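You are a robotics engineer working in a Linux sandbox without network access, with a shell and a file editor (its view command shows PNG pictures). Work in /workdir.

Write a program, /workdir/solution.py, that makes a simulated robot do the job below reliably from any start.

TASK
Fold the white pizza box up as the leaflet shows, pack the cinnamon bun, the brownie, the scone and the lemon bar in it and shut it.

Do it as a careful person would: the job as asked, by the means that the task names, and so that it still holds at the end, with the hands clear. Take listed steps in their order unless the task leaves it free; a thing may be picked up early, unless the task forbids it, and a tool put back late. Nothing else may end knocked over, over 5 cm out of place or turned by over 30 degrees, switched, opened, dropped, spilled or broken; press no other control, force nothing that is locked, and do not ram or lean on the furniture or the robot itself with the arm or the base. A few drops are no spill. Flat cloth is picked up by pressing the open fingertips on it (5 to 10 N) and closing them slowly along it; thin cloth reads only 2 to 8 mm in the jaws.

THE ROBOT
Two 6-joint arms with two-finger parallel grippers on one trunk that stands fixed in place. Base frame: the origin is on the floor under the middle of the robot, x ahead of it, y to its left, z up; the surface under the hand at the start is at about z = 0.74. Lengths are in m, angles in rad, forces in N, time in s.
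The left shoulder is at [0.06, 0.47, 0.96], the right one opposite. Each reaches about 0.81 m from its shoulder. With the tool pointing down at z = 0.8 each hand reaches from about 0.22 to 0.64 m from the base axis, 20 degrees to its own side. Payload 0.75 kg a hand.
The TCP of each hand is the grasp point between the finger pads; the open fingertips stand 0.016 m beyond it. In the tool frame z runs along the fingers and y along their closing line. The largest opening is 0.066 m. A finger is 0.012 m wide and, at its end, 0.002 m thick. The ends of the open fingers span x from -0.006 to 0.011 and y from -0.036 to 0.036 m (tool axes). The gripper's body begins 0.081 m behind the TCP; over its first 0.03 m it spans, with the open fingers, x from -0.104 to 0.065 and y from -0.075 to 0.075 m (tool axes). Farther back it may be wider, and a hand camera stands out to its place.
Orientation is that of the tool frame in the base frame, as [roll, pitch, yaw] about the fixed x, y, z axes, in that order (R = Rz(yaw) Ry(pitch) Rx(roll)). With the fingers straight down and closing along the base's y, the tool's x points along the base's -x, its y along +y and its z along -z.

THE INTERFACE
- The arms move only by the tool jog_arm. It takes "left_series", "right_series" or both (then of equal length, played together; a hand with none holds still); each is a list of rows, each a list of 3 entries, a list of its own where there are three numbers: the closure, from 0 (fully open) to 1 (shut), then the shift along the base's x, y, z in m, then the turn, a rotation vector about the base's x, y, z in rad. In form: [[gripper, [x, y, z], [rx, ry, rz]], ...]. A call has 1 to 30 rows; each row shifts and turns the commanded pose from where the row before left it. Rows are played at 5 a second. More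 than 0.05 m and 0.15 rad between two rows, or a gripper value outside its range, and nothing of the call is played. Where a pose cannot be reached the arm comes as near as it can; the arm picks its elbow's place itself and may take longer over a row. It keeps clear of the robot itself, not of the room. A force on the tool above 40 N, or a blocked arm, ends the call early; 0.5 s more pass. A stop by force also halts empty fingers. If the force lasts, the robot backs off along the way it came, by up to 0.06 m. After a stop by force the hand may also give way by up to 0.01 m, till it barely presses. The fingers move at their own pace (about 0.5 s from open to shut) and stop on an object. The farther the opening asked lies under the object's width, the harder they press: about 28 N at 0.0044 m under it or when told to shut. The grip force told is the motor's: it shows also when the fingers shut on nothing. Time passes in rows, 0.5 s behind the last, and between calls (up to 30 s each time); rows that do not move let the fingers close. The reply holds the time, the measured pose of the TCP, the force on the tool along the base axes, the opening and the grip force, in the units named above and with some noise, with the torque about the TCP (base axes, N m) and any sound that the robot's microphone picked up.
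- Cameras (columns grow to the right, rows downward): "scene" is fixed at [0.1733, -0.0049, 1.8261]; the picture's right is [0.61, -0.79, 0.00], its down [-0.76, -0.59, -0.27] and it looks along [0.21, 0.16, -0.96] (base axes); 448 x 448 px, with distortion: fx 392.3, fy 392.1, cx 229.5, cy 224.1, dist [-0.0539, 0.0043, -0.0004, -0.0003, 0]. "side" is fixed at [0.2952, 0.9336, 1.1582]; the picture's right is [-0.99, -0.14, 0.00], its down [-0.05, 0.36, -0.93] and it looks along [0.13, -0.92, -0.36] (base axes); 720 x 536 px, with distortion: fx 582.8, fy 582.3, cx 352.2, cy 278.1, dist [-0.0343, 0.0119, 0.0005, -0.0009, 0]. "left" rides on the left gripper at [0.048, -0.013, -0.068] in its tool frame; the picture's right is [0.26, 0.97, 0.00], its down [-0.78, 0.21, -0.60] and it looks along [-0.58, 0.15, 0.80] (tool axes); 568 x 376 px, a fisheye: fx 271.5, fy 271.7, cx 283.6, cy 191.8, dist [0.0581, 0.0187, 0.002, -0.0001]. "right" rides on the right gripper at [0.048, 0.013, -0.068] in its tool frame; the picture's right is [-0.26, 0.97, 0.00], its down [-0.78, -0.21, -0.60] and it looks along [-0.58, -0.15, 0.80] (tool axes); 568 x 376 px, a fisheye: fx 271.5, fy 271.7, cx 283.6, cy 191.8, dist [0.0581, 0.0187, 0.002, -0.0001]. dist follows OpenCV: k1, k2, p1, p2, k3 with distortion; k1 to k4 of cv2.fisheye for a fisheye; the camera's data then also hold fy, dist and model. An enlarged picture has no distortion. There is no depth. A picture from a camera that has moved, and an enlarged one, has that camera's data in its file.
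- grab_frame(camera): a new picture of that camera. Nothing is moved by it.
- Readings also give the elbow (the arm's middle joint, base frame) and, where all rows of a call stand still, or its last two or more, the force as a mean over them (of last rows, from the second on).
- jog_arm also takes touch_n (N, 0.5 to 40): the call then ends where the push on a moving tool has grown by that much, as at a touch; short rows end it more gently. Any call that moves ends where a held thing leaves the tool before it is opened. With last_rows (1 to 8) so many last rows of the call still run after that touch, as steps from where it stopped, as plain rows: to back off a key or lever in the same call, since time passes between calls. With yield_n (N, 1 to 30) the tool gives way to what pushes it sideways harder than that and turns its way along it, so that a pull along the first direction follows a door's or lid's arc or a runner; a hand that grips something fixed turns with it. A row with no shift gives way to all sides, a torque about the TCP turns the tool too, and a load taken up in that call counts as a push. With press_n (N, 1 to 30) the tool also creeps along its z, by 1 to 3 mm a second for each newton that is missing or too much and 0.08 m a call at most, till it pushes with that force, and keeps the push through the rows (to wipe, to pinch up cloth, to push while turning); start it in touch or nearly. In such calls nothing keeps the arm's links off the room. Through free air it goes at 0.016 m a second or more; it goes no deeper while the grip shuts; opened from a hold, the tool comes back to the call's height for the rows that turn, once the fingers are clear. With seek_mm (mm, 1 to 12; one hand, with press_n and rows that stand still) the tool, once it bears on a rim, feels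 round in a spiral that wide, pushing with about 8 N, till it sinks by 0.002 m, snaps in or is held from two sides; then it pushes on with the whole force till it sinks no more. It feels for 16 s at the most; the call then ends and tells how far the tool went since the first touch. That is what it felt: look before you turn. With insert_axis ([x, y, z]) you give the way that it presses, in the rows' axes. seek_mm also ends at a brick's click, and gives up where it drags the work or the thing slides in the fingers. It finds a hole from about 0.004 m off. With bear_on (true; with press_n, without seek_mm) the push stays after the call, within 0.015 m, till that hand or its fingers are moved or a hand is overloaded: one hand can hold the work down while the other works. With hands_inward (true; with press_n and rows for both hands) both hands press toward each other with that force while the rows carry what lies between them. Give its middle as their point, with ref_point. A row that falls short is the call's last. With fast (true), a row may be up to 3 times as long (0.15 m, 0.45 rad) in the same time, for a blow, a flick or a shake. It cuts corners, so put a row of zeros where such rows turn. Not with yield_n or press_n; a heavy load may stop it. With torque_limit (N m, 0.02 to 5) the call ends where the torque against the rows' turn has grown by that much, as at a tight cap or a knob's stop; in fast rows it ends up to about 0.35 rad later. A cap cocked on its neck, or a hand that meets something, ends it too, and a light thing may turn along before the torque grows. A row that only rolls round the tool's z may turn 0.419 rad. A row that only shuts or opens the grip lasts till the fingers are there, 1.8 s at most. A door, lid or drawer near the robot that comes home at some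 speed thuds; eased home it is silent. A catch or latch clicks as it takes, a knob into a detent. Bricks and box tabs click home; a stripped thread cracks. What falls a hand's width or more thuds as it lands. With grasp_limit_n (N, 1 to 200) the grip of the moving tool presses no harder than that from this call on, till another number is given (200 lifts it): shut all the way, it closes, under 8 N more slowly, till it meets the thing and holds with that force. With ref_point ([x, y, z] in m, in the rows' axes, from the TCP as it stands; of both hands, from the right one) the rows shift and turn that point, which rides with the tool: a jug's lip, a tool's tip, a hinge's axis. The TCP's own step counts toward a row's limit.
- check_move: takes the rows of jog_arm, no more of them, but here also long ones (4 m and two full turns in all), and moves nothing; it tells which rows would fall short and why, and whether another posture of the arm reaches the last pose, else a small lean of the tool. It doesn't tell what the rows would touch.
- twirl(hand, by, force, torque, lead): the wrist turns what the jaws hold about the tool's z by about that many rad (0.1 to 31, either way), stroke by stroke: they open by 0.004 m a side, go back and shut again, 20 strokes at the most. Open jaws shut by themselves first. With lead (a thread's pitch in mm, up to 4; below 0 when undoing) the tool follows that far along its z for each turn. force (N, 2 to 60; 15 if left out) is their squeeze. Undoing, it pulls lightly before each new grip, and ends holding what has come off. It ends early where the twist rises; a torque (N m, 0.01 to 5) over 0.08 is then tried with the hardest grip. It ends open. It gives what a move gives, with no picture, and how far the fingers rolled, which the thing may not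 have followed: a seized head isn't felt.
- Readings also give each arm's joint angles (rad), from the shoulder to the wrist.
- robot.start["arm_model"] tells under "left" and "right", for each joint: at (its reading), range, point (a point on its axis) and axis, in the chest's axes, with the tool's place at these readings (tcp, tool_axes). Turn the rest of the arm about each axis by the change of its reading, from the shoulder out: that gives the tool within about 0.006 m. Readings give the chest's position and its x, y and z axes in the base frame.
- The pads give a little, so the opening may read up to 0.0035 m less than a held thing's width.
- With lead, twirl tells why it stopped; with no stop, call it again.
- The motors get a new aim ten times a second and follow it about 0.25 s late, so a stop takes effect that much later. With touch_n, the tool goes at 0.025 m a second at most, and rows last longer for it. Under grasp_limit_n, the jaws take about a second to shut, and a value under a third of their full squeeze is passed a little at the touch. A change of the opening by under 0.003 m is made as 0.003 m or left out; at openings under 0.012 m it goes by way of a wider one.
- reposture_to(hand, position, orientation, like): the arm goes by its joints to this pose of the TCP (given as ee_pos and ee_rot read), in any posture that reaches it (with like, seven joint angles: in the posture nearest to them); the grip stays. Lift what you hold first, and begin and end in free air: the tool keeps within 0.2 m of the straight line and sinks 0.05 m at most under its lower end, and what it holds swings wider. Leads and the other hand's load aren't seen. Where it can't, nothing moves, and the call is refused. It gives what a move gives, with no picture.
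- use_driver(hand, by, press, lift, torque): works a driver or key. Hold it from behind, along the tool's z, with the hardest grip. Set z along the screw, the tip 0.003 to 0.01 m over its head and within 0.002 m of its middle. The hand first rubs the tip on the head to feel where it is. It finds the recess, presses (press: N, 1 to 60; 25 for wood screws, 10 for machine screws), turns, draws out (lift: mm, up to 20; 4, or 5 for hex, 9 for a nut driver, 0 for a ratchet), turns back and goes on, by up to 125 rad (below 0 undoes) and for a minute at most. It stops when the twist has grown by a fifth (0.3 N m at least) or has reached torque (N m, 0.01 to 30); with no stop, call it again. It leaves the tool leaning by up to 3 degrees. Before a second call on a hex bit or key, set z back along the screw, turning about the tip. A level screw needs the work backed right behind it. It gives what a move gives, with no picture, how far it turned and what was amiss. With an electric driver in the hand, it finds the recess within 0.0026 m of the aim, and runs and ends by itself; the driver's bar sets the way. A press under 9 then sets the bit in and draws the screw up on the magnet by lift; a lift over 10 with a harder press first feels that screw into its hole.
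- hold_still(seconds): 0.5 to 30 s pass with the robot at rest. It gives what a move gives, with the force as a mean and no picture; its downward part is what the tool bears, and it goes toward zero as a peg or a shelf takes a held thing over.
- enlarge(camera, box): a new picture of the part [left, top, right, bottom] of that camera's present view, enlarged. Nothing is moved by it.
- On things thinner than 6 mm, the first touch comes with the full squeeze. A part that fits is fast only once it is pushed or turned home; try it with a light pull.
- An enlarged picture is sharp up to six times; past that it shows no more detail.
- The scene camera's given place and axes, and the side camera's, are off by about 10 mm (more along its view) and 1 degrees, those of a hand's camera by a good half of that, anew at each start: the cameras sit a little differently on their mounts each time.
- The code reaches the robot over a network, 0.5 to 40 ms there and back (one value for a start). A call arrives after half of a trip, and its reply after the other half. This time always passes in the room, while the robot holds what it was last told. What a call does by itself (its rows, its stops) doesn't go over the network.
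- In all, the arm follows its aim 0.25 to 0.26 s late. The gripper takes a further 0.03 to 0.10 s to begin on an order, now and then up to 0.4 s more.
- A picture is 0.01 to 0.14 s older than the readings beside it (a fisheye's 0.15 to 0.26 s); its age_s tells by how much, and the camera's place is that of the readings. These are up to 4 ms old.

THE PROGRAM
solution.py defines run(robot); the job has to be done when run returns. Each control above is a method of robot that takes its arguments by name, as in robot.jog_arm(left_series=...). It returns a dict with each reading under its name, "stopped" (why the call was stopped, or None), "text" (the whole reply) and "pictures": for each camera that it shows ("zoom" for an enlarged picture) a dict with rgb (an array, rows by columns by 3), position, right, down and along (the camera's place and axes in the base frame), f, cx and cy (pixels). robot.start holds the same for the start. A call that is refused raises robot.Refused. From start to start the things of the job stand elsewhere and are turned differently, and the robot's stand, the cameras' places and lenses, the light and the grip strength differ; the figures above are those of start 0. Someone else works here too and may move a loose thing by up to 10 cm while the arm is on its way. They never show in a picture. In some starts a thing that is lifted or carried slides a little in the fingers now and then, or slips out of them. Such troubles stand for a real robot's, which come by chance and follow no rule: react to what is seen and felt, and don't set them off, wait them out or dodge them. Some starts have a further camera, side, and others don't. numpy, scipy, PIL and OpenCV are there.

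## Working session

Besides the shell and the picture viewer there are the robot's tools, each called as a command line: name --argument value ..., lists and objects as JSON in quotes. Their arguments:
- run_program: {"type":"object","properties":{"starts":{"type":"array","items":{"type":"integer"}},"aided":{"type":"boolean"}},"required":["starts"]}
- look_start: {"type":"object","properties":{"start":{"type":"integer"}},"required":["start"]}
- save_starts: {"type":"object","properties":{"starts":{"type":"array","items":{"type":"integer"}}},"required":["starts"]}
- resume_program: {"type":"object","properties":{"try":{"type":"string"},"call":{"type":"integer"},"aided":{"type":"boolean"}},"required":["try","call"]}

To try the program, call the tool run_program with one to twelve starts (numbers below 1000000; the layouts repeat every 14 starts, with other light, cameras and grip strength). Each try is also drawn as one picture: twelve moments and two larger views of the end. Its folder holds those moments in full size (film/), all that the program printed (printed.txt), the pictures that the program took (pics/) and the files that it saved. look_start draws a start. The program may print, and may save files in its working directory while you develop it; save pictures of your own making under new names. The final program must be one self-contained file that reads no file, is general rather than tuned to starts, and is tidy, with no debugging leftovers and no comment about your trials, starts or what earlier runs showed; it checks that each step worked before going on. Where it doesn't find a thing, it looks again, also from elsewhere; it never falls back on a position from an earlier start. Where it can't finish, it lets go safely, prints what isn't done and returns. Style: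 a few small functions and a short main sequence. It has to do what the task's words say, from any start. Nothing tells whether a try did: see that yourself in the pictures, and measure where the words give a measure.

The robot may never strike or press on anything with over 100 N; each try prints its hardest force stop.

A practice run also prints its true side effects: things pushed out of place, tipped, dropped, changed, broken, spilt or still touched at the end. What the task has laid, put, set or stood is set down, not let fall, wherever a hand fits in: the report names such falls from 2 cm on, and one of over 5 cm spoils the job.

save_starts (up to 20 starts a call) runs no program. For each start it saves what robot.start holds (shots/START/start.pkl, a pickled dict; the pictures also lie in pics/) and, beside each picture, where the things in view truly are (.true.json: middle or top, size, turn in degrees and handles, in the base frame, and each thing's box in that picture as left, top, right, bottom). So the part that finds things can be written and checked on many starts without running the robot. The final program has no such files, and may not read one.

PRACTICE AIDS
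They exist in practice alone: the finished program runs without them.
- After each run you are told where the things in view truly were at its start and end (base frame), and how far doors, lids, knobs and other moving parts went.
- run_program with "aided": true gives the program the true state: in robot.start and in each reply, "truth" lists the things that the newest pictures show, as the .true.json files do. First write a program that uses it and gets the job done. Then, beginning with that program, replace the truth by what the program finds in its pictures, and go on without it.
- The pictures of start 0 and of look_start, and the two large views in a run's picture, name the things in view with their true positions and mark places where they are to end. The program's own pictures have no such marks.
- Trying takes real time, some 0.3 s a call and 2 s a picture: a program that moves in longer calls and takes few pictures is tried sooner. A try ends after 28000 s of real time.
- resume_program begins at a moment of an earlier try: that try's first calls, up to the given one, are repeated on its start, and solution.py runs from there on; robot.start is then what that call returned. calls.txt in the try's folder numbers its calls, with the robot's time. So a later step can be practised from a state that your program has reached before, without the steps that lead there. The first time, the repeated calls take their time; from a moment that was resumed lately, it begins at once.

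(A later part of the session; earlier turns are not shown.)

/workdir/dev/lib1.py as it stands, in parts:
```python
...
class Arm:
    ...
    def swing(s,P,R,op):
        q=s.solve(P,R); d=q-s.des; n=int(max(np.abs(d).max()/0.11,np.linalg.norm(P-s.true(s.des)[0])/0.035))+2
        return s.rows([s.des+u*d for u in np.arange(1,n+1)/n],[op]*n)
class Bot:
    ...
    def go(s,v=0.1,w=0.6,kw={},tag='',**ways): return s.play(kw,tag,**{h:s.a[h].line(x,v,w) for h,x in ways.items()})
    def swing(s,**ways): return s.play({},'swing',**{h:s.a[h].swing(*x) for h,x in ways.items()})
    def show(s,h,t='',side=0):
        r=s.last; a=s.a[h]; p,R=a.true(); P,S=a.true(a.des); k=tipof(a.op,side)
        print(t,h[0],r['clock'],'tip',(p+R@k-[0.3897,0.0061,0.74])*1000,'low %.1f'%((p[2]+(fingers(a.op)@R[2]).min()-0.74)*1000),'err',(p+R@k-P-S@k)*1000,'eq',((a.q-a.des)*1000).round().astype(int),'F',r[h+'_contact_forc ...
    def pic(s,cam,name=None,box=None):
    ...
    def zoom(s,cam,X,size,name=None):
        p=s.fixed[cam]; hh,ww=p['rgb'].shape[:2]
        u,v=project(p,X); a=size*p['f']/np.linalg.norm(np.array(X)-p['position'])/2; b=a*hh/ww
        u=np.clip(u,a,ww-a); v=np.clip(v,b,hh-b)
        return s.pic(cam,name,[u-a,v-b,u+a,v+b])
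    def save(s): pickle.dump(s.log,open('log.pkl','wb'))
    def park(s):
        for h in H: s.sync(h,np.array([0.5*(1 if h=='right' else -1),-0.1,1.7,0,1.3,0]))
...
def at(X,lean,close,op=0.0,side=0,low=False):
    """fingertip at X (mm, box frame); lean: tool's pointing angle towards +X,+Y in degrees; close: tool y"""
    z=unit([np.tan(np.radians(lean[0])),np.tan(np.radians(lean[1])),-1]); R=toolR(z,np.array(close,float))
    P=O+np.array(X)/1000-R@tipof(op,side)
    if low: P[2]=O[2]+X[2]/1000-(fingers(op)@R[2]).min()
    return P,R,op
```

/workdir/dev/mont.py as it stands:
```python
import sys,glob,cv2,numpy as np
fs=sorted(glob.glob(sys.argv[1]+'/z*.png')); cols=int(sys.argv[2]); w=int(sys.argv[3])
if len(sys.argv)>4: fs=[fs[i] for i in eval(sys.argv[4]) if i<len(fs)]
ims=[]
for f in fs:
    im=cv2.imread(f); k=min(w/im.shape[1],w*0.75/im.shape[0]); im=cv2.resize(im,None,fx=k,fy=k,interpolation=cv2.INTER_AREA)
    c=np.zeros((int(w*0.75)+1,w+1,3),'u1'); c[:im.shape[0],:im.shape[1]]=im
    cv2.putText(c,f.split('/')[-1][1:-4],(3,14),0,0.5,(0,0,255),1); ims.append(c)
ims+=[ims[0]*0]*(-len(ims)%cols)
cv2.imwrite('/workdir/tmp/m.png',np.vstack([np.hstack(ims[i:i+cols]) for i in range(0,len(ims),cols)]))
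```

run_program --starts '[1]' --aided true

```text
start 1: the program ran to its end; ended at 32 s after 38 calls; force stops 0; side effects: bun box is still touched; picture: runs/005_start1/film.png
truly, at the start (base frame, m): white pizza box middle [0.39, 0.006, 0.741], turned 180.0 degrees; cinnamon bun middle [0.442, 0.301, 0.762], turned 17.0 degrees; white pizza box inside top [0.39, 0.004, 0.743], turned 180.0 degrees; brownie middle [0.356, 0.277, 0.761], turned 23.0 degrees; scone middle [0.328, 0.365, 0.763], turned 37.0 degrees; lemon bar middle [0.414, 0.39, 0.76], turned 102.0 degrees; white pizza box right side middle [0.287, 0.006, 0.741], turned to -0.0 degrees (shut 90.0, open 0.0); white pizza box right back ear middle [0.287, -0.101, 0.741], turned to 0.0 degrees (shut 90.0, open 0.0); white pizza box right front ear middle [0.288, 0.114, 0.741], turned to -0.0 degrees (shut 90.0, open 0.0); white pizza box back wall middle [0.389, -0.101, 0.741], turned to -0.0 degrees (shut 90.0, open 0.0); white pizza box front wall middle [0.39, 0.113, 0.741], turned to -0.0 degrees (shut 90.0, open 0.0); white pizza box wall top middle [0.39, 0.142, 0.741], turned to -0.0 degrees (shut 90.0, open 0.0); white pizza box right lid wing middle [0.298, -0.206, 0.741], turned to 0.0 degrees (shut 90.0, open 0.0); white pizza box left side middle [0.492, 0.006, 0.741], turned to -0.0 degrees (shut 90.0, open 0.0); white pizza box inner wall middle [0.39, 0.171, 0.741], turned to 0.0 degrees (shut 90.0, open 0.0); white pizza box lid middle [0.389, -0.203, 0.741], turned to 0.0 degrees (shut 90.0, open 0.0)
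truly, at the end (base frame, m): white pizza box middle [0.392, 0.002, 0.741], turned 180.0 degrees; cinnamon bun middle [0.442, 0.301, 0.762], turned 17.0 degrees; white pizza box inside top [0.392, 0.001, 0.743], turned 180.0 degrees; brownie middle [0.356, 0.277, 0.761], turned 23.0 degrees; scone middle [0.328, 0.365, 0.763], turned 37.0 degrees; lemon bar middle [0.414, 0.39, 0.76], turned 102.0 degrees; white pizza box front wall middle [0.393, 0.11, 0.742], turned to 0.0 degrees (shut 90.0, open 0.0); white pizza box wall top middle [0.394, 0.139, 0.742], turned to -0.0 degrees (shut 90.0, open 0.0); white pizza box left front ear middle [0.495, 0.109, 0.742], turned to 0.0 degrees (shut 90.0, open 0.0); white pizza box left side middle [0.495, 0.001, 0.742], turned to 0.0 degrees (shut 90.0, open 0.0); white pizza box inner wall middle [0.394, 0.167, 0.742], turned to -0.0 degrees (shut 90.0, open 0.0); white pizza box right back ear middle [0.29, -0.104, 0.742], turned to 0.0 degrees (shut 90.0, open 0.0); white pizza box right side middle [0.29, 0.003, 0.741], turned to -0.0 degrees (shut 90.0, open 0.0); white pizza box right front ear middle [0.291, 0.111, 0.742], turned to 0.0 degrees (shut 90.0, open 0.0); white pizza box back wall middle [0.392, -0.105, 0.741], turned to 0.0 degrees (shut 90.0, open 0.0); white pizza box right lid wing middle [0.299, -0.209, 0.742], turned to 0.0 degrees (shut 90.0, open 0.0)
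truly, parts that move: white pizza box right side turns from 90 (shut) to 0 (open) degrees: -0 at the start, -0 to -0 on the way, -0 at the end; white pizza box right back ear turns from 90 (shut) to 0 (open) degrees: 0 at the start, 0 to 0 on the way, 0 at the end; white pizza box right front ear turns from 90 (shut) to 0 (open) degrees: -0 at the start, -0 to -0 on the way, 0 at the end; white pizza box back wall turns from 90 (shut) to 0 (open) degrees: -0 at the start, -0 to -0 on the way, 0 at the end; white pizza box front wall turns from 90 (shut) to 0 (open) degrees: -0 at the start, -0 to -0 on the way, 0 at the end; white pizza box wall top turns from 90 (shut) to 0 (open) degrees: -0 at the start, -0 to -0 on the way, -0 at the end; white pizza box right lid wing turns from 90 (shut) to 0 (open) degrees: 0 at the start, 0 to 0 on the way, 0 at the end; white pizza box left side turns from 90 (shut) to 0 (open) degrees: -0 at the start, -0 to -0 on the way, 0 at the end
 7  1 -7  4] F [-0.2, -0.5, 2.4] op 0.066
MARK m1 call 14
   T1 BOX[0.392, 0.003, 0.741],180,0 rbe=0 fw=0 rs=0 wt=0 lfe=0 ls=0 iw=0 bw=0 rfe=0 rlw=0
x-131 r 15.5 tip [-132.1  -58.9    0.4] low -0.8 err [-1.1  1.1  0.1] eq [ 4  2 -5 -2  6  4] F [-1.9, -4.5, 1.5] op 0.066
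x-128 r 16.2 tip [-128.6  -59.3    0.4] low -0.8 err [-0.6  0.7  0.2] eq [ 3  1 -3 -6  3  6] F [-2.9, -5.0, 1.9] op 0.066
x-126 r 16.9 tip [-127.   -59.3    0.2] low -1.0 err [-1.   0.7  0. ] eq [ 4  0 -1 -4  1  5] F [-2.1, -4.4, 2.1] op 0.066
x-124 r 17.6 tip [-124.2  -58.7    0.5] low -0.7 err [-0.2  1.3  0.3] eq [ 3  1 -4 -4  2  4] F [-2.4, -4.8, 1.0] op 0.066
   T2 BOX[0.392, 0.003, 0.741],180,0 fw=0 rbe=0 rs=0 wt=0 lfe=0 ls=0 iw=0 bw=0 rfe=0 rlw=0
th5 r 18.4 tip [-123.6  -56.4    6.9] low 5.6 err [-0.2  3.6  2.6] eq [ 4 -4 -3 -1 -5  3] F [0.7, 3.7, -2.6] op 0.066
   T3 BOX[0.392, 0.003, 0.741],180,0 fw=0 rbe=0 rs=0 wt=0 lfe=0 ls=0 iw=0 bw=0 rfe=0 rlw=0
th10 r 19.1 tip [-122.9  -58.     9.8] low 8.5 err [-1.   2.   1.6] eq [ 4 -4  1 -2 -5  0] F [-1.1, 0.3, -3.5] op 0.066
   T4 BOX[0.392, 0.003, 0.741],180,0 fw=0 rbe=0 rs=0 wt=0 lfe=0 ls=0 iw=0 bw=0 rfe=0 rlw=0
th20 r 20.1 tip [-118.8  -58.9   16.5] low 15.3 err [-0.9  1.1  1.3] eq [ 1 -4  4  4 -6 -6] F [0.7, -0.5, -3.9] op 0.066
   T5 BOX[0.392, 0.003, 0.741],180,0 fw=0 rbe=0 rs=0 wt=0 lfe=0 ls=0 iw=0 bw=0 rfe=0 rlw=0
th35 r 21.0 tip [-111.4  -58.7   25.5] low 24.2 err [-0.4  1.3  1.2] eq [  0  -4   3   9  -8 -10] F [-0.3, 0.1, -3.0] op 0.066
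   T6 BOX[0.392, 0.003, 0.741],180,0 fw=0 rbe=0 rs=0 wt=0 lfe=0 ls=0 iw=0 bw=0 rfe=0 rlw=0
th50 r 22.0 tip [-103.2  -58.9   33. ] low 31.8 err [-0.9  1.1  2.1] eq [ 2 -3 -2  4  5 -6] F [-0.7, -1.1, -3.4] op 0.066
   T7 BOX[0.392, 0.003, 0.741],180,0 fw=0 wt=0 rbe=0 rs=0 lfe=0 ls=0 iw=0 bw=0 rfe=0 rlw=0
th70 r 22.9 tip [-90.1 -57.2  41.1] low 39.9 err [0.2 2.8 3.3] eq [ 2 -5 -3  1 -2 -5] F [-4.4, -5.9, 1.5] op 0.066
   T8 BOX[0.392, 0.003, 0.741],180,0 fw=0 wt=0 lfe=0 rbe=0 rs=0 ls=0 bw=0 iw=0 rfe=0 rlw=0
th90 r 23.9 tip [-76.5 -57.9  41.1] low 39.9 err [0.1 2.1 0.9] eq [ 2  2 -6  0  2  0] F [-3.2, -5.5, 1.0] op 0.066
   T9 BOX[0.392, 0.003, 0.741],180,0 fw=0 wt=0 lfe=0 bw=0 rbe=0 rs=0 ls=0 iw=0 rfe=0 lbe=0
   T10 BOX[0.392, 0.003, 0.741],180,0 fw=0 wt=0 lfe=0 ls=0 iw=0 rbe=0 rs=0 rfe=0 bw=0 rlw=0
   T11 BOX[0.392, 0.002, 0.741],180,0 fw=0 wt=0 lfe=0 ls=0 iw=0 rbe=0 rs=0 rfe=0 bw=0 rlw=0
 l 26.0 tip [33.9 53.5  1.7] low 0.9 err [ 3.9 -6.5  6.9] eq [ -2  -4 -16  -7  -1  11] F [-3.7, 3.7, 7.1] op 0.0
```

```bash
cd /workdir; head -18 runs/005_start1/printed.txt; python3 dev/mont.py runs/005_start1 2 640 "[0,1,2,5]"
```

```text
 l 5.9 tip [29.8 60.  40. ] low 39.3 err [-0.2  0.  -0.7] eq [-1  0  5  1 -9 -6] F [-4.0, 3.7, 1.8] op 0.0
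 r 5.9 tip [-141.   -60.8   39.2] low 38.0 err [-1.  -0.8 -2. ] eq [ 1  4  1  1  0 -4] F [0.0, 0.3, 2.7] op 0.066
[-0.8  0.6  1.6 -0.2  0.5 -1.2] [ 1.1  0.5  1.8 -0.2  0.6 -0.3]
z10 l 7.0 tip [27.9 60.   9.7] low 8.9 err [-2.1 -0.  -1.1] eq [-2  0  4 -2  0  9] F [-1.2, 1.0, 2.2] op 0.0
z6 l 7.7 tip [28.4 60.4  5.1] low 4.4 err [-1.6  0.4 -1.6] eq [-2  1  4  4 -3  4] F [-4.0, 4.1, 1.7] op 0.0
z3 l 8.4 tip [30.  58.   4.9] low 4.2 err [-0.  -2.   1.2] eq [-2 -1 -1 -4 -4  5] F [-4.2, 4.0, 1.8] op 0.0
z0 l 9.2 tip [30.7 57.1  2.9] low 2.2 err [ 0.7 -2.9  2.2] eq [-2 -1 -6 -3 -1  5] F [-3.9, 4.1, 3.5] op 0.0
z-3 l 9.9 tip [31.6 56.2  2.1] low 1.3 err [ 1.6 -3.8  4.3] eq [-2 -4 -8 -3  0  5] F [-4.7, 2.7, 4.8] op 0.0
z-6 l 10.6 tip [33.  54.5  2.2] low 1.4 err [ 3.  -5.5  7.5] eq [ -2  -8 -11  -5   0   9] F [-5.5, 5.8, 7.9] op 0.0
z10 r 11.9 tip [-137.9  -61.     9.8] low 8.6 err [-1.9 -1.  -1.4] eq [ 4 -1  8 -6 -6  6] F [-2.0, -4.4, 1.7] op 0.066
z5 r 12.6 tip [-137.7  -61.4    5.5] low 4.3 err [-1.7 -1.4 -0.7] eq [ 2 -2  7  0 -2  4] F [-0.6, -1.9, 1.5] op 0.066
z2 r 13.3 tip [-137.5  -60.6    2.7] low 1.5 err [-1.5 -0.6 -0.5] eq [ 2 -2  7  1 -6  2] F [-0.6, -0.2, 2.4] op 0.066
z0 r 14.0 tip [-137.4  -60.3    1. ] low -0.2 err [-1.4 -0.3 -0.2] eq [ 2 -3  7  1 -7  3] F [-0.1, -0.2, 1.8] op 0.066
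z-2 r 14.8 tip [-137.3  -60.4   -1.1] low -2.3 err [-1.3 -0.4 -0.3] eq [ 2 -2  7  1 -7  4] F [-0.2, -0.5, 2.4] op 0.066
MARK m1 call 14
   T1 BOX[0.392, 0.003, 0.741],180,0 rbe=0 fw=0 rs=0 wt=0 lfe=0 ls=0 iw=0 bw=0 rfe=0 rlw=0
x-131 r 15.5 tip [-132.1  -58.9    0.4] low -0.8 err [-1.1  1.1  0.1] eq [ 4  2 -5 -2  6  4] F [-1.9, -4.5, 1.5] op 0.066
x-128 r 16.2 tip [-128.6  -59.3    0.4] low -0.8 err [-0.6  0.7  0.2] eq [ 3  1 -3 -6  3  6] F [-2.9, -5.0, 1.9] op 0.066
```

View /workdir/tmp/m.png

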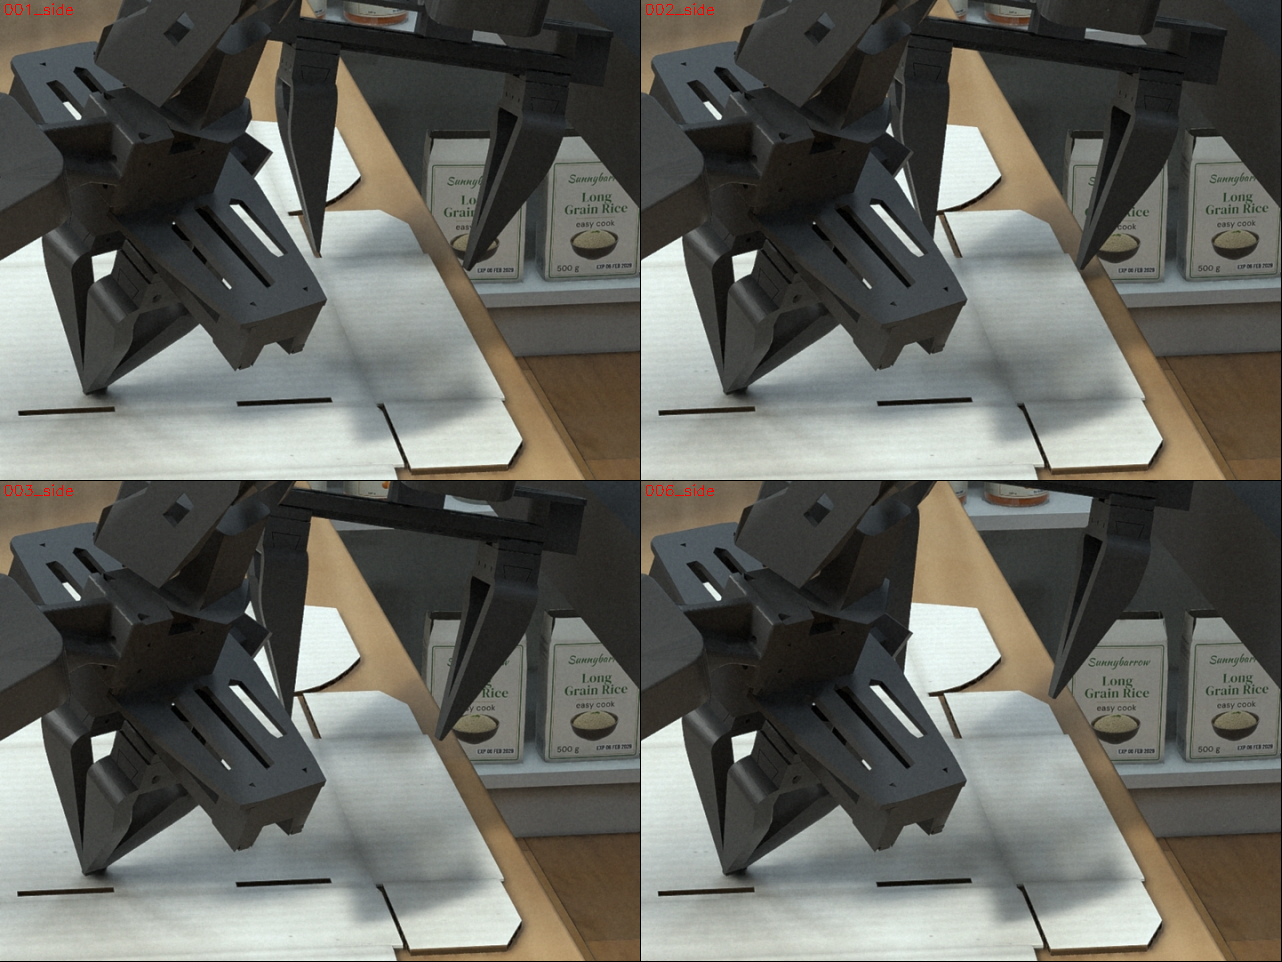

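```bash
cd /workdir; cat > solution.py <<'EOF'
import sys; sys.path.append('/workdir/dev')
from lib1 import *
def run(robot):
    b=Bot(robot); b.park()
    hl=lambda z:at([30,60,z],(15,-20),[-1,1.5,0],0,0,True)
    op=0.066
    f=lambda x,z,t=10:at([x,-60,z],(t,10),[-1,0,0],op,1,True)
    b.swing(left=hl(40),right=f(-140,40))
    b.go(left=[hl(10),hl(-8)],right=[f(-134,10)],v=0.05); b.show('left')
    b.pic('right')
    for z in (0,-3,-6,-9):
        b.go(right=[f(-134,z)],v=0.05); b.show('right','z%d'%z,1)
    look=lambda:b.zoom('side',O+[-0.1,-0.03,0.025],0.14)
    look(); b.pic('right')
    for x in (-128,-125,-122,-119,-116):
        b.go(right=[f(x,-7)],v=0.05); b.show('right','x%d'%x,1)
    look(); b.pic('right')
    for th,r in ((5,40),(10,40),(20,40),(35,38),(50,38),(70,38),(90,38)):
        t=np.radians(th)
        b.go(right=[f(-74.6-r*np.cos(t),r*np.sin(t)-6)],v=0.04); b.show('right','th%d'%th,1); look()
    b.go(right=[f(-120,40),f(-120,70)],v=0.05); look()
    robot.hold_still(seconds=5); look(); b.show('left')
    b.save()
EOF
```

```text
(no output)
```

run_program --starts '[1]' --aided true

```text
start 1: the program ran to its end; ended at 28 s after 36 calls; force stops 0; side effects: bun box is still touched; picture: runs/006_start1/film.png
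truly, at the start (base frame, m): white pizza box middle [0.39, 0.006, 0.741], turned 180.0 degrees; cinnamon bun middle [0.442, 0.301, 0.762], turned 17.0 degrees; white pizza box inside top [0.39, 0.004, 0.743], turned 180.0 degrees; brownie middle [0.356, 0.277, 0.761], turned 23.0 degrees; scone middle [0.328, 0.365, 0.763], turned 37.0 degrees; lemon bar middle [0.414, 0.39, 0.76], turned 102.0 degrees; white pizza box right side middle [0.287, 0.006, 0.741], turned to -0.0 degrees (shut 90.0, open 0.0); white pizza box right back ear middle [0.287, -0.101, 0.741], turned to 0.0 degrees (shut 90.0, open 0.0); white pizza box right front ear middle [0.288, 0.114, 0.741], turned to -0.0 degrees (shut 90.0, open 0.0); white pizza box back wall middle [0.389, -0.101, 0.741], turned to -0.0 degrees (shut 90.0, open 0.0); white pizza box front wall middle [0.39, 0.113, 0.741], turned to -0.0 degrees (shut 90.0, open 0.0); white pizza box wall top middle [0.39, 0.142, 0.741], turned to -0.0 degrees (shut 90.0, open 0.0); white pizza box right lid wing middle [0.298, -0.206, 0.741], turned to 0.0 degrees (shut 90.0, open 0.0); white pizza box left side middle [0.492, 0.006, 0.741], turned to -0.0 degrees (shut 90.0, open 0.0); white pizza box inner wall middle [0.39, 0.171, 0.741], turned to 0.0 degrees (shut 90.0, open 0.0); white pizza box lid middle [0.389, -0.203, 0.741], turned to 0.0 degrees (shut 90.0, open 0.0)
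truly, at the end (base frame, m): white pizza box middle [0.397, 0.0, 0.741], turned -178.0 degrees; cinnamon bun middle [0.442, 0.301, 0.762], turned 17.0 degrees; white pizza box inside top [0.397, -0.002, 0.743], turned -178.0 degrees; brownie middle [0.356, 0.277, 0.761], turned 23.0 degrees; scone middle [0.328, 0.365, 0.763], turned 37.0 degrees; lemon bar middle [0.414, 0.39, 0.76], turned 102.0 degrees; white pizza box front wall middle [0.394, 0.107, 0.742], turned to 0.0 degrees (shut 90.0, open 0.0); white pizza box wall top middle [0.393, 0.136, 0.742], turned to -0.0 degrees (shut 90.0, open 0.0); white pizza box left front ear middle [0.496, 0.111, 0.742], turned to 0.0 degrees (shut 90.0, open 0.0); white pizza box inner wall middle [0.392, 0.165, 0.742], turned to -0.0 degrees (shut 90.0, open 0.0); white pizza box left side middle [0.5, 0.003, 0.742], turned to 0.0 degrees (shut 90.0, open 0.0); white pizza box right side middle [0.295, -0.003, 0.742], turned to 0.0 degrees (shut 90.0, open 0.0); white pizza box right back ear middle [0.299, -0.11, 0.742], turned to 0.0 degrees (shut 90.0, open 0.0); white pizza box right front ear middle [0.292, 0.104, 0.742], turned to 0.0 degrees (shut 90.0, open 0.0); white pizza box back wall middle [0.401, -0.107, 0.741], turned to -0.0 degrees (shut 90.0, open 0.0); white pizza box left back ear middle [0.503, -0.104, 0.742], turned to 0.0 degrees (shut 90.0, open 0.0)
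truly, parts that move: white pizza box right side turns from 90 (shut) to 0 (open) degrees: -0 at the start, -0 to -0 on the way, 0 at the end; white pizza box right back ear turns from 90 (shut) to 0 (open) degrees: 0 at the start, 0 to 0 on the way, 0 at the end; white pizza box right front ear turns from 90 (shut) to 0 (open) degrees: -0 at the start, -0 to -0 on the way, 0 at the end; white pizza box back wall turns from 90 (shut) to 0 (open) degrees: -0 at the start, -0 to -0 on the way, -0 at the end; white pizza box front wall turns from 90 (shut) to 0 (open) degrees: -0 at the start, -0 to -0 on the way, 0 at the end; white pizza box wall top turns from 90 (shut) to 0 (open) degrees: -0 at the start, -0 to -0 on the way, -0 at the end; white pizza box right lid wing turns from 90 (shut) to 0 (open) degrees: 0 at the start, 0 to 0 on the way, 0 at the end; white pizza box left side turns from 90 (shut) to 0 (open) degrees: -0 at the start, -0 to -0 on the way, 0 at the end
.7] op 0.066
x-125 r 11.7 tip [-132.8  -57.3   -2.1] low -3.2 err [-7.8  2.7  3.7] eq [ 17 -10   1   3  12   2] F [-8.7, -9.7, 10.4] op 0.066
x-122 r 12.4 tip [-132.8  -57.1   -2.2] low -3.3 err [-10.8   2.9   3.6] eq [ 24 -11   4   2  13   3] F [-8.7, -10.8, 11.7] op 0.066
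x-119 r 13.2 tip [-133.1  -57.2   -2.6] low -3.7 err [-14.1   2.8   3.2] eq [ 30 -11   5   3  18  -2] F [-10.2, -12.8, 14.4] op 0.066
x-116 r 13.9 tip [-132.7  -56.5   -2.4] low -3.5 err [-16.7   3.5   3.4] eq [ 35 -12   7   5  18  -2] F [-11.5, -12.6, 14.3] op 0.066
   T4 BOX[0.393, 0.002, 0.741],179,0 fw=0 rs=0 rbe=0 wt=0 lfe=0 iw=0 ls=0 bw=0 rfe=0 rlw=0
   T5 BOX[0.393, 0.002, 0.741],179,0 fw=0 rs=0 rbe=0 wt=0 lfe=0 iw=0 ls=0 bw=0 rfe=0 rlw=0
th5 r 14.6 tip [-116.9  -57.6    0.3] low -0.9 err [-2.5  2.4  1.6] eq [ 5 -2 -4  9  4 -7] F [-2.3, -0.9, -3.3] op 0.066
   T6 BOX[0.397, 0.0, 0.741],-178,0 fw=0 rs=0 rbe=0 wt=0 lfe=0 iw=0 ls=0 bw=0 rfe=0 rlw=0
th10 r 15.4 tip [-113.5  -57.5    3.9] low 2.7 err [0.5 2.5 1.8] eq [ 0  0 -7  7  2 -9] F [-0.5, -1.0, -3.0] op 0.066
   T7 BOX[0.397, 0.0, 0.741],-178,0 fw=0 rs=0 rbe=0 wt=0 lfe=0 iw=0 ls=0 bw=0 rfe=0 rlw=0
th20 r 16.1 tip [-112.6  -58.1   10.3] low 9.0 err [-0.5  1.9  1.4] eq [  1  -1  -3   8   0 -11] F [-1.1, -1.2, -2.9] op 0.066
   T8 BOX[0.397, 0.0, 0.741],-178,0 fw=0 rs=0 rbe=0 wt=0 lfe=0 iw=0 ls=0 bw=0 rfe=0 rlw=0
th35 r 17.1 tip [-106.7  -57.2   18.7] low 17.5 err [-1.   2.8  1.7] eq [  2  -1  -5  11   0 -14] F [-0.2, 0.2, -4.3] op 0.066
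   T9 BOX[0.397, 0.0, 0.741],-178,0 fw=0 rs=0 rbe=0 wt=0 lfe=0 iw=0 ls=0 bw=0 rfe=0 rlw=0
th50 r 18.0 tip [-101.1  -57.7   25.9] low 24.7 err [-2.   2.3  1.6] eq [ 6 -4  2 -1 -6  1] F [-0.2, 0.0, -4.1] op 0.066
   T10 BOX[0.397, 0.0, 0.741],-178,0 fw=0 rs=0 wt=0 rbe=0 lfe=0 iw=0 ls=0 bw=0 rfe=0 rlw=0
th70 r 18.9 tip [-87.1 -57.3  35.1] low 33.9 err [0.5 2.7 4.2] eq [ 3 -7 -4 -6  1  8] F [-2.0, -4.4, 0.4] op 0.066
   T11 BOX[0.397, 0.0, 0.741],-178,0 fw=0 wt=0 rs=0 lfe=0 rbe=0 iw=0 ls=0 bw=0 rfe=0 rlw=0
th90 r 19.9 tip [-74.7 -59.2  33.6] low 32.3 err [-0.1  0.8  0.4] eq [ 2 -1  1 -3 -4  5] F [-4.2, -5.5, 1.3] op 0.066
   T12 BOX[0.397, 0.0, 0.741],-178,0 fw=0 wt=0 lfe=0 rs=0 rbe=0 bw=0 iw=0 ls=0 rfe=0 rlw=0
   T13 BOX[0.397, 0.0, 0.741],-178,0 fw=0 wt=0 lfe=0 iw=0 ls=0 rs=0 rbe=0 rfe=0 bw=0 rlw=0
   T14 BOX[0.397, 0.0, 0.741],-178,0 fw=0 wt=0 lfe=0 iw=0 ls=0 rs=0 rbe=0 rfe=0 bw=0 lbe=0
 l 22.0 tip [36.6 55.4  2.3] low 1.5 err [ 6.6 -4.6  9.6] eq [  2 -10 -12   6  -4   2] F [-2.0, 3.9, 8.1] op 0.0
```

```bash
cd /workdir; R=$(ls -d runs/* | tail -1); head -14 $R/printed.txt; python3 dev/mont.py $R 4 420
```

```text
 l 7.4 tip [34.7 56.8  1.9] low 1.1 err [ 4.7 -3.2  9.2] eq [  2 -13  -6   2  -1   4] F [-6.0, 5.4, 7.9] op 0.0
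   T1 BOX[0.393, 0.002, 0.741],180,0 fw=0 rbe=0 rs=0 wt=0 lfe=0 iw=0 ls=0 bw=0 rfe=0 rlw=0
z0 r 8.1 tip [-134.1  -58.8    1.1] low -0.1 err [-0.1  1.2 -0.1] eq [ 3  2 -4 -6  1  2] F [-1.5, -1.9, 1.9] op 0.066
z-3 r 8.8 tip [-133.6  -56.9   -0.7] low -2.0 err [0.4 3.1 1.1] eq [ 3  0 -4 -3 -6  0] F [0.0, -0.9, 1.3] op 0.066
z-6 r 9.6 tip [-133.9  -57.2   -2.5] low -3.7 err [0.1 2.8 2.3] eq [ 3 -3 -4 -2 -1  0] F [-0.7, -3.9, 5.2] op 0.066
z-9 r 10.3 tip [-133.9  -57.2   -2.5] low -3.7 err [0.1 2.8 5.3] eq [  3 -10  -4   0   6  -2] F [-3.7, -7.4, 11.0] op 0.066
   T2 BOX[0.393, 0.002, 0.741],179,0 fw=0 rbe=0 rs=0 wt=0 lfe=0 iw=0 ls=0 bw=0 rfe=0 rlw=0
   T3 BOX[0.393, 0.002, 0.741],179,0 fw=0 rbe=0 rs=0 wt=0 lfe=0 iw=0 ls=0 bw=0 rfe=0 rlw=0
x-128 r 11.0 tip [-133.4  -57.4   -2.5] low -3.7 err [-5.4  2.6  3.3] eq [13 -8  2 -1  6  6] F [-7.2, -9.2, 10.7] op 0.066
x-125 r 11.7 tip [-132.8  -57.3   -2.1] low -3.2 err [-7.8  2.7  3.7] eq [ 17 -10   1   3  12   2] F [-8.7, -9.7, 10.4] op 0.066
x-122 r 12.4 tip [-132.8  -57.1   -2.2] low -3.3 err [-10.8   2.9   3.6] eq [ 24 -11   4   2  13   3] F [-8.7, -10.8, 11.7] op 0.066
x-119 r 13.2 tip [-133.1  -57.2   -2.6] low -3.7 err [-14.1   2.8   3.2] eq [ 30 -11   5   3  18  -2] F [-10.2, -12.8, 14.4] op 0.066
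x-116 r 13.9 tip [-132.7  -56.5   -2.4] low -3.5 err [-16.7   3.5   3.4] eq [ 35 -12   7   5  18  -2] F [-11.5, -12.6, 14.3] op 0.066
   T4 BOX[0.393, 0.002, 0.741],179,0 fw=0 rs=0 rbe=0 wt=0 lfe=0 iw=0 ls=0 bw=0 rfe=0 rlw=0
```

View /workdir/tmp/m.png

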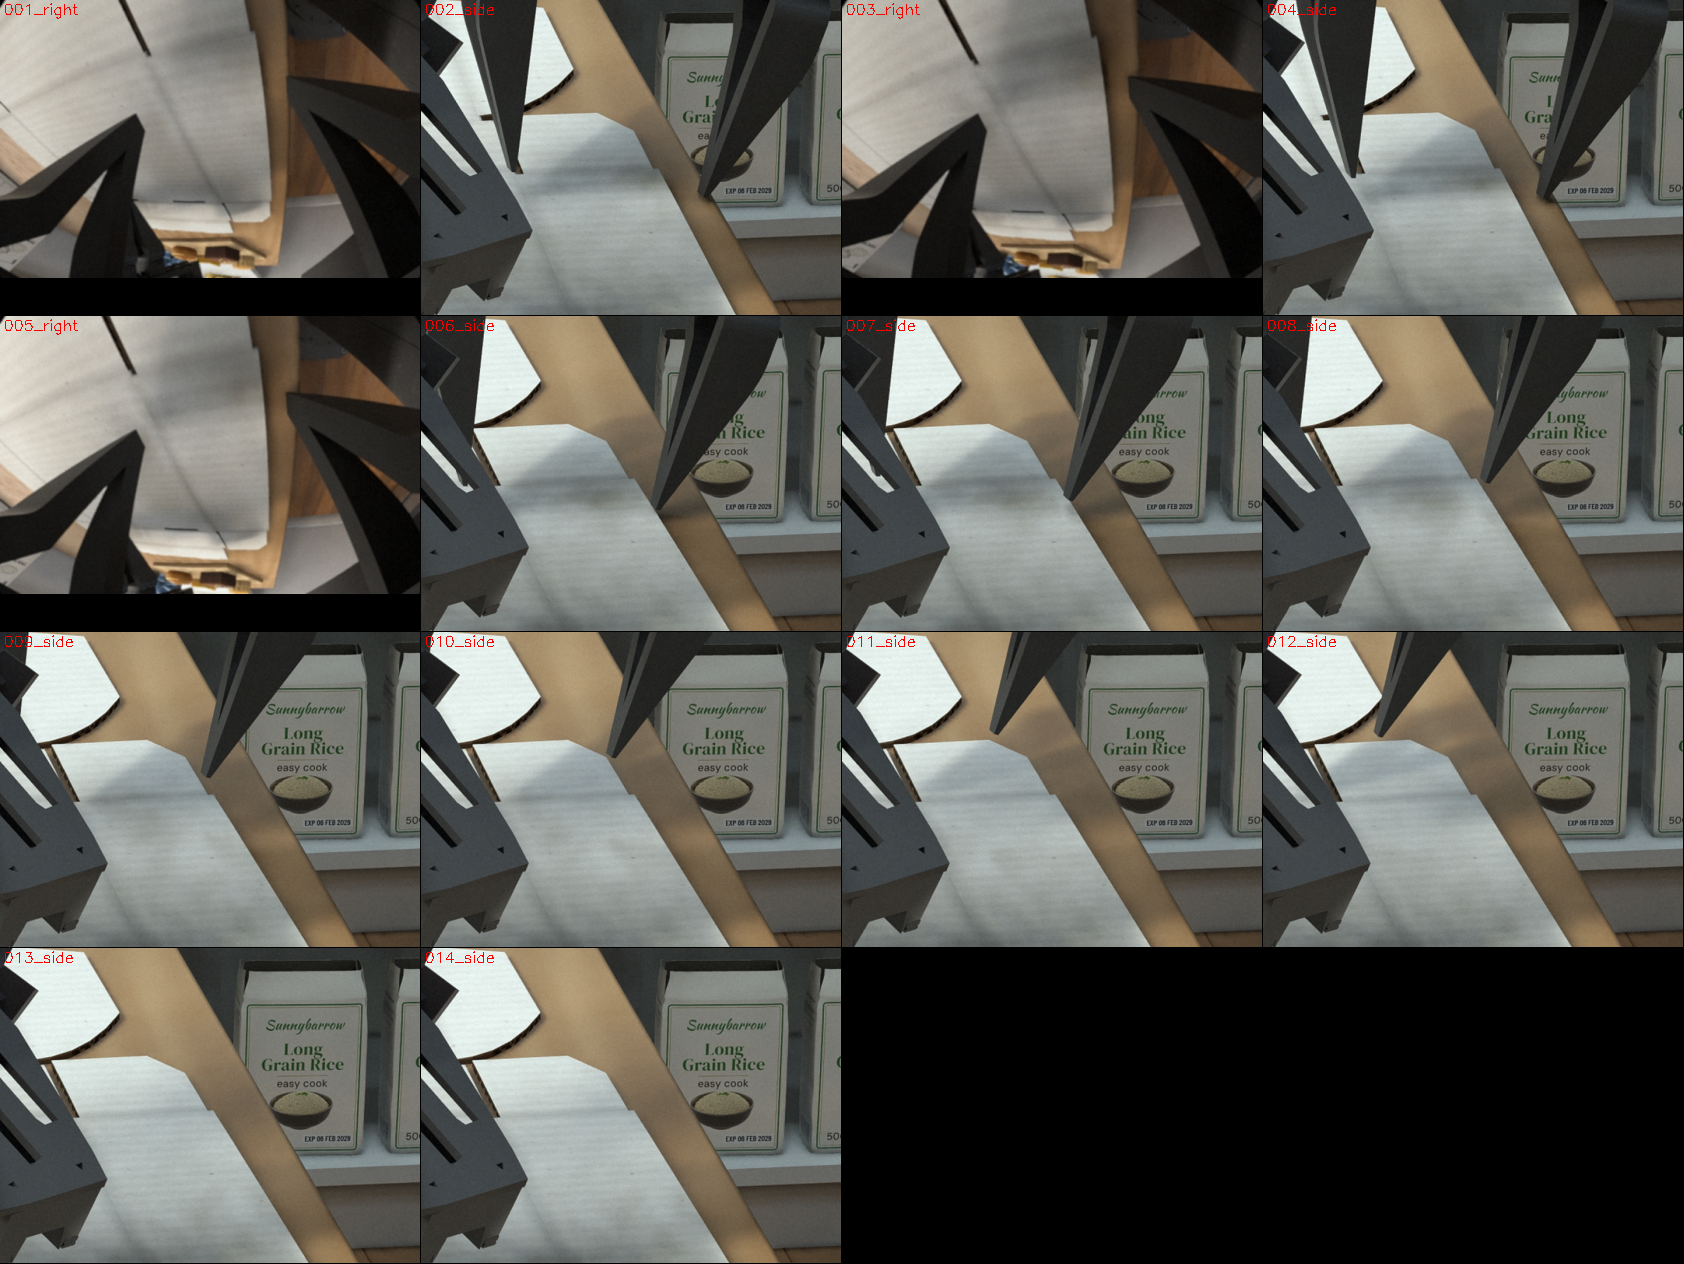

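```bash
cd /workdir; cat >> dev/lib1.py <<'EOF'
def boxat(b):
    t=[t for t in b.truth if t['name']=='white pizza box'][0]
    return (np.array(t['centre'])-O)[:2]*1000
EOF
cat > solution.py <<'EOF'
import sys; sys.path.append('/workdir/dev')
from lib1 import *
def run(robot):
    b=Bot(robot); b.park()
    op=0.066
    hl=lambda x,z:at([x,45,z],(0,-15),[-1,0,0],op,0,True)
    f=lambda x,z,t=10:at([x,-50,z],(t,22),[-1,0,0],op,1,True)
    b.swing(left=hl(0,40))
    b.go(left=[hl(0,10),hl(0,-2)],v=0.05); b.show('left')
    b.go(left=[hl(0,-6)],v=0.05); b.show('left')
    b.go(left=[hl(-40,-6)],v=0.04); b.show('left')
    b.go(left=[hl(-40,-12)],v=0.04); b.show('left')
    look=lambda:b.zoom('side',O+[-0.12,-0.03,0.025],0.2)
    look(); x0=boxat(b)[0]
    b.swing(right=f(x0-140,40))
    b.go(right=[f(x0-140,-12),f(x0-120,-12)],v=0.05); b.show('right','',1); look()
    def to(th,r=42):
        t=np.radians(th)
        return f(x0-76.6-r*np.cos(t),r*np.sin(t)-3)
    last=-10
    for top in (15,30,60,90,110,130):
        ths=np.linspace(max(0,last-40),top,6)
        b.go(right=[to(t) for t in ths],v=0.04); b.show('right','th%d'%top,1); look()
        b.go(right=[to(t) for t in np.linspace(top,max(-10,top-60),4)],v=0.04); b.show('right','back',1); look()
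        last=top
    robot.hold_still(seconds=10); look(); b.show('left')
    b.save()
EOF
```

```text
(no output)
```

run_program --starts '[1]' --aided true

```text
start 1: the program ran to its end; ended at 48 s after 37 calls; force stops 0; side effects: bun box is still touched; picture: runs/007_start1/film.png
truly, at the start (base frame, m): white pizza box middle [0.39, 0.006, 0.741], turned 180.0 degrees; cinnamon bun middle [0.442, 0.301, 0.762], turned 17.0 degrees; white pizza box inside top [0.39, 0.004, 0.743], turned 180.0 degrees; brownie middle [0.356, 0.277, 0.761], turned 23.0 degrees; scone middle [0.328, 0.365, 0.763], turned 37.0 degrees; lemon bar middle [0.414, 0.39, 0.76], turned 102.0 degrees; white pizza box right side middle [0.287, 0.006, 0.741], turned to -0.0 degrees (shut 90.0, open 0.0); white pizza box right back ear middle [0.287, -0.101, 0.741], turned to 0.0 degrees (shut 90.0, open 0.0); white pizza box right front ear middle [0.288, 0.114, 0.741], turned to -0.0 degrees (shut 90.0, open 0.0); white pizza box back wall middle [0.389, -0.101, 0.741], turned to -0.0 degrees (shut 90.0, open 0.0); white pizza box front wall middle [0.39, 0.113, 0.741], turned to -0.0 degrees (shut 90.0, open 0.0); white pizza box wall top middle [0.39, 0.142, 0.741], turned to -0.0 degrees (shut 90.0, open 0.0); white pizza box right lid wing middle [0.298, -0.206, 0.741], turned to 0.0 degrees (shut 90.0, open 0.0); white pizza box left side middle [0.492, 0.006, 0.741], turned to -0.0 degrees (shut 90.0, open 0.0); white pizza box inner wall middle [0.39, 0.171, 0.741], turned to 0.0 degrees (shut 90.0, open 0.0); white pizza box lid middle [0.389, -0.203, 0.741], turned to 0.0 degrees (shut 90.0, open 0.0)
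truly, at the end (base frame, m): white pizza box middle [0.37, 0.003, 0.741], turned -176.0 degrees; cinnamon bun middle [0.442, 0.301, 0.762], turned 17.0 degrees; white pizza box inside top [0.37, 0.002, 0.743], turned -176.0 degrees; brownie middle [0.356, 0.277, 0.761], turned 23.0 degrees; scone middle [0.328, 0.365, 0.763], turned 37.0 degrees; lemon bar middle [0.414, 0.39, 0.76], turned 102.0 degrees; white pizza box front wall middle [0.363, 0.11, 0.742], turned to 0.0 degrees (shut 90.0, open 0.0); white pizza box wall top middle [0.361, 0.139, 0.742], turned to -0.0 degrees (shut 90.0, open 0.0); white pizza box right front ear middle [0.261, 0.103, 0.742], turned to 0.0 degrees (shut 90.0, open 0.0); white pizza box right side middle [0.268, -0.004, 0.742], turned to 0.0 degrees (shut 90.0, open 0.0); white pizza box right back ear middle [0.276, -0.11, 0.742], turned to 0.0 degrees (shut 90.0, open 0.0); white pizza box inner wall middle [0.359, 0.168, 0.742], turned to -0.0 degrees (shut 90.0, open 0.0); white pizza box left front ear middle [0.465, 0.118, 0.742], turned to 0.0 degrees (shut 90.0, open 0.0); white pizza box left side middle [0.472, 0.011, 0.742], turned to 0.0 degrees (shut 90.0, open 0.0); white pizza box back wall middle [0.378, -0.104, 0.741], turned to 0.0 degrees (shut 90.0, open 0.0); white pizza box right lid wing middle [0.294, -0.215, 0.742], turned to 0.0 degrees (shut 90.0, open 0.0)
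truly, parts that move: white pizza box right side turns from 90 (shut) to 0 (open) degrees: -0 at the start, -0 to -0 on the way, 0 at the end; white pizza box right back ear turns from 90 (shut) to 0 (open) degrees: 0 at the start, 0 to 0 on the way, 0 at the end; white pizza box right front ear turns from 90 (shut) to 0 (open) degrees: -0 at the start, -0 to -0 on the way, 0 at the end; white pizza box back wall turns from 90 (shut) to 0 (open) degrees: -0 at the start, -0 to -0 on the way, 0 at the end; white pizza box front wall turns from 90 (shut) to 0 (open) degrees: -0 at the start, -0 to -0 on the way, 0 at the end; white pizza box wall top turns from 90 (shut) to 0 (open) degrees: -0 at the start, -0 to -0 on the way, -0 at the end; white pizza box right lid wing turns from 90 (shut) to 0 (open) degrees: 0 at the start, 0 to 0 on the way, 0 at the end; white pizza box left side turns from 90 (shut) to 0 (open) degrees: -0 at the start, -0 to -0 on the way, 0 at the end
27.8] low 25.6 err [-26.8  -7.9  35.8] eq [  51 -129   68  -97   73  137] F [0.2, 1.0, 1.7] op 0.066
   T6 BOX[0.37, 0.004, 0.741],-176,0 fw=0 rbe=0 rs=0 wt=0 rfe=0 iw=0 lfe=0 ls=0 bw=0 rlw=0
  >> right hand out of reach, approached as far as the arm can: row 1 (row 1: the arm would meet the robot's body; short by 0.015 m and 0.0 rad)
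th60 r 21.5 tip [-164.8  -58.7   27.3] low 25.1 err [-47.5  -8.7  -8.4] eq [ 96 -42 115 -86 -61 162] F [0.5, 0.3, 0.6] op 0.066
   T7 BOX[0.37, 0.004, 0.741],-176,0 fw=0 rbe=0 rs=0 wt=0 rfe=0 iw=0 lfe=0 ls=0 bw=0 rlw=0
  >> right hand out of reach, approached as far as the arm can: row 2 (row 2: the arm would meet the robot's body; short by 0.03 m and 0.052 rad)
back r 22.5 tip [-164.8  -58.7   27.3] low 25.1 err [-26.5  -8.7  28. ] eq [  50 -109   67  -84   56  122] F [0.2, 0.8, 1.6] op 0.066
   T8 BOX[0.37, 0.004, 0.741],-176,0 fw=0 rbe=0 rs=0 wt=0 rfe=0 iw=0 lfe=0 ls=0 bw=0 rlw=0
th90 r 25.4 tip [-121.5  -56.1   69.5] low 67.3 err [-25.2  -6.1  28.3] eq [  42 -103   58  -46   51   81] F [-3.4, -4.4, 0.1] op 0.066
   T9 BOX[0.37, 0.004, 0.741],-176,0 fw=0 wt=0 rfe=0 rs=0 rbe=0 iw=0 lfe=0 ls=0 bw=0 rlw=0
back r 27.4 tip [-159.5  -58.    48.1] low 45.9 err [-26.8  -8.   27.8] eq [  52 -107   60  -79   60  119] F [0.4, 0.8, 1.5] op 0.066
   T10 BOX[0.37, 0.004, 0.741],-176,0 fw=0 wt=0 rs=0 rbe=0 rfe=0 iw=0 lfe=0 ls=0 bw=0 rlw=0
th110 r 30.3 tip [-107.4  -56.3   67.9] low 65.6 err [-25.4  -6.3  29.1] eq [  39 -105   61  -41   52   75] F [-4.2, -3.9, 0.6] op 0.066
   T11 BOX[0.37, 0.004, 0.741],-176,0 fw=0 wt=0 rfe=0 rs=0 iw=0 rbe=0 bw=0 lfe=0 ls=0 rlw=0
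back r 32.3 tip [-148.4  -56.3   61.8] low 59.6 err [-25.1  -6.3  30.4] eq [  46 -108   53  -61   63  102] F [0.9, -0.2, 2.3] op 0.066
   T12 BOX[0.37, 0.004, 0.741],-176,0 fw=0 wt=0 rs=0 rbe=0 rfe=0 iw=0 lfe=0 ls=0 bw=0 rlw=0
th130 r 35.2 tip [-96.6 -57.1  60.8] low 58.6 err [-27.3  -7.1  29.4] eq [  44 -111   72  -60   46   92] F [-2.9, -4.6, 2.5] op 0.066
   T13 BOX[0.37, 0.004, 0.741],-176,0 fw=0 wt=0 rfe=0 rs=0 rbe=0 bw=0 iw=0 lfe=0 ls=0 lbe=0
back r 37.3 tip [-135.   -57.3   69.7] low 67.5 err [-24.3  -7.3  31. ] eq [  45 -109   52  -73   68  106] F [2.4, 5.2, -1.7] op 0.066
   T14 BOX[0.37, 0.004, 0.741],-176,0 fw=0 wt=0 rs=0 rbe=0 rfe=0 iw=0 lfe=0 ls=0 bw=0 rlw=0
   T15 BOX[0.37, 0.003, 0.741],-176,0 fw=0 wt=0 rfe=0 rs=0 rbe=0 iw=0 lfe=0 ls=0 bw=0 rlw=0
 l 37.3 tip [-31.2  42.7   3.5] low 1.4 err [ 8.8 -2.3 14. ] eq [ 12 -23  -9  -4   9  10] F [-3.3, 8.1, 18.9] op 0.066
```

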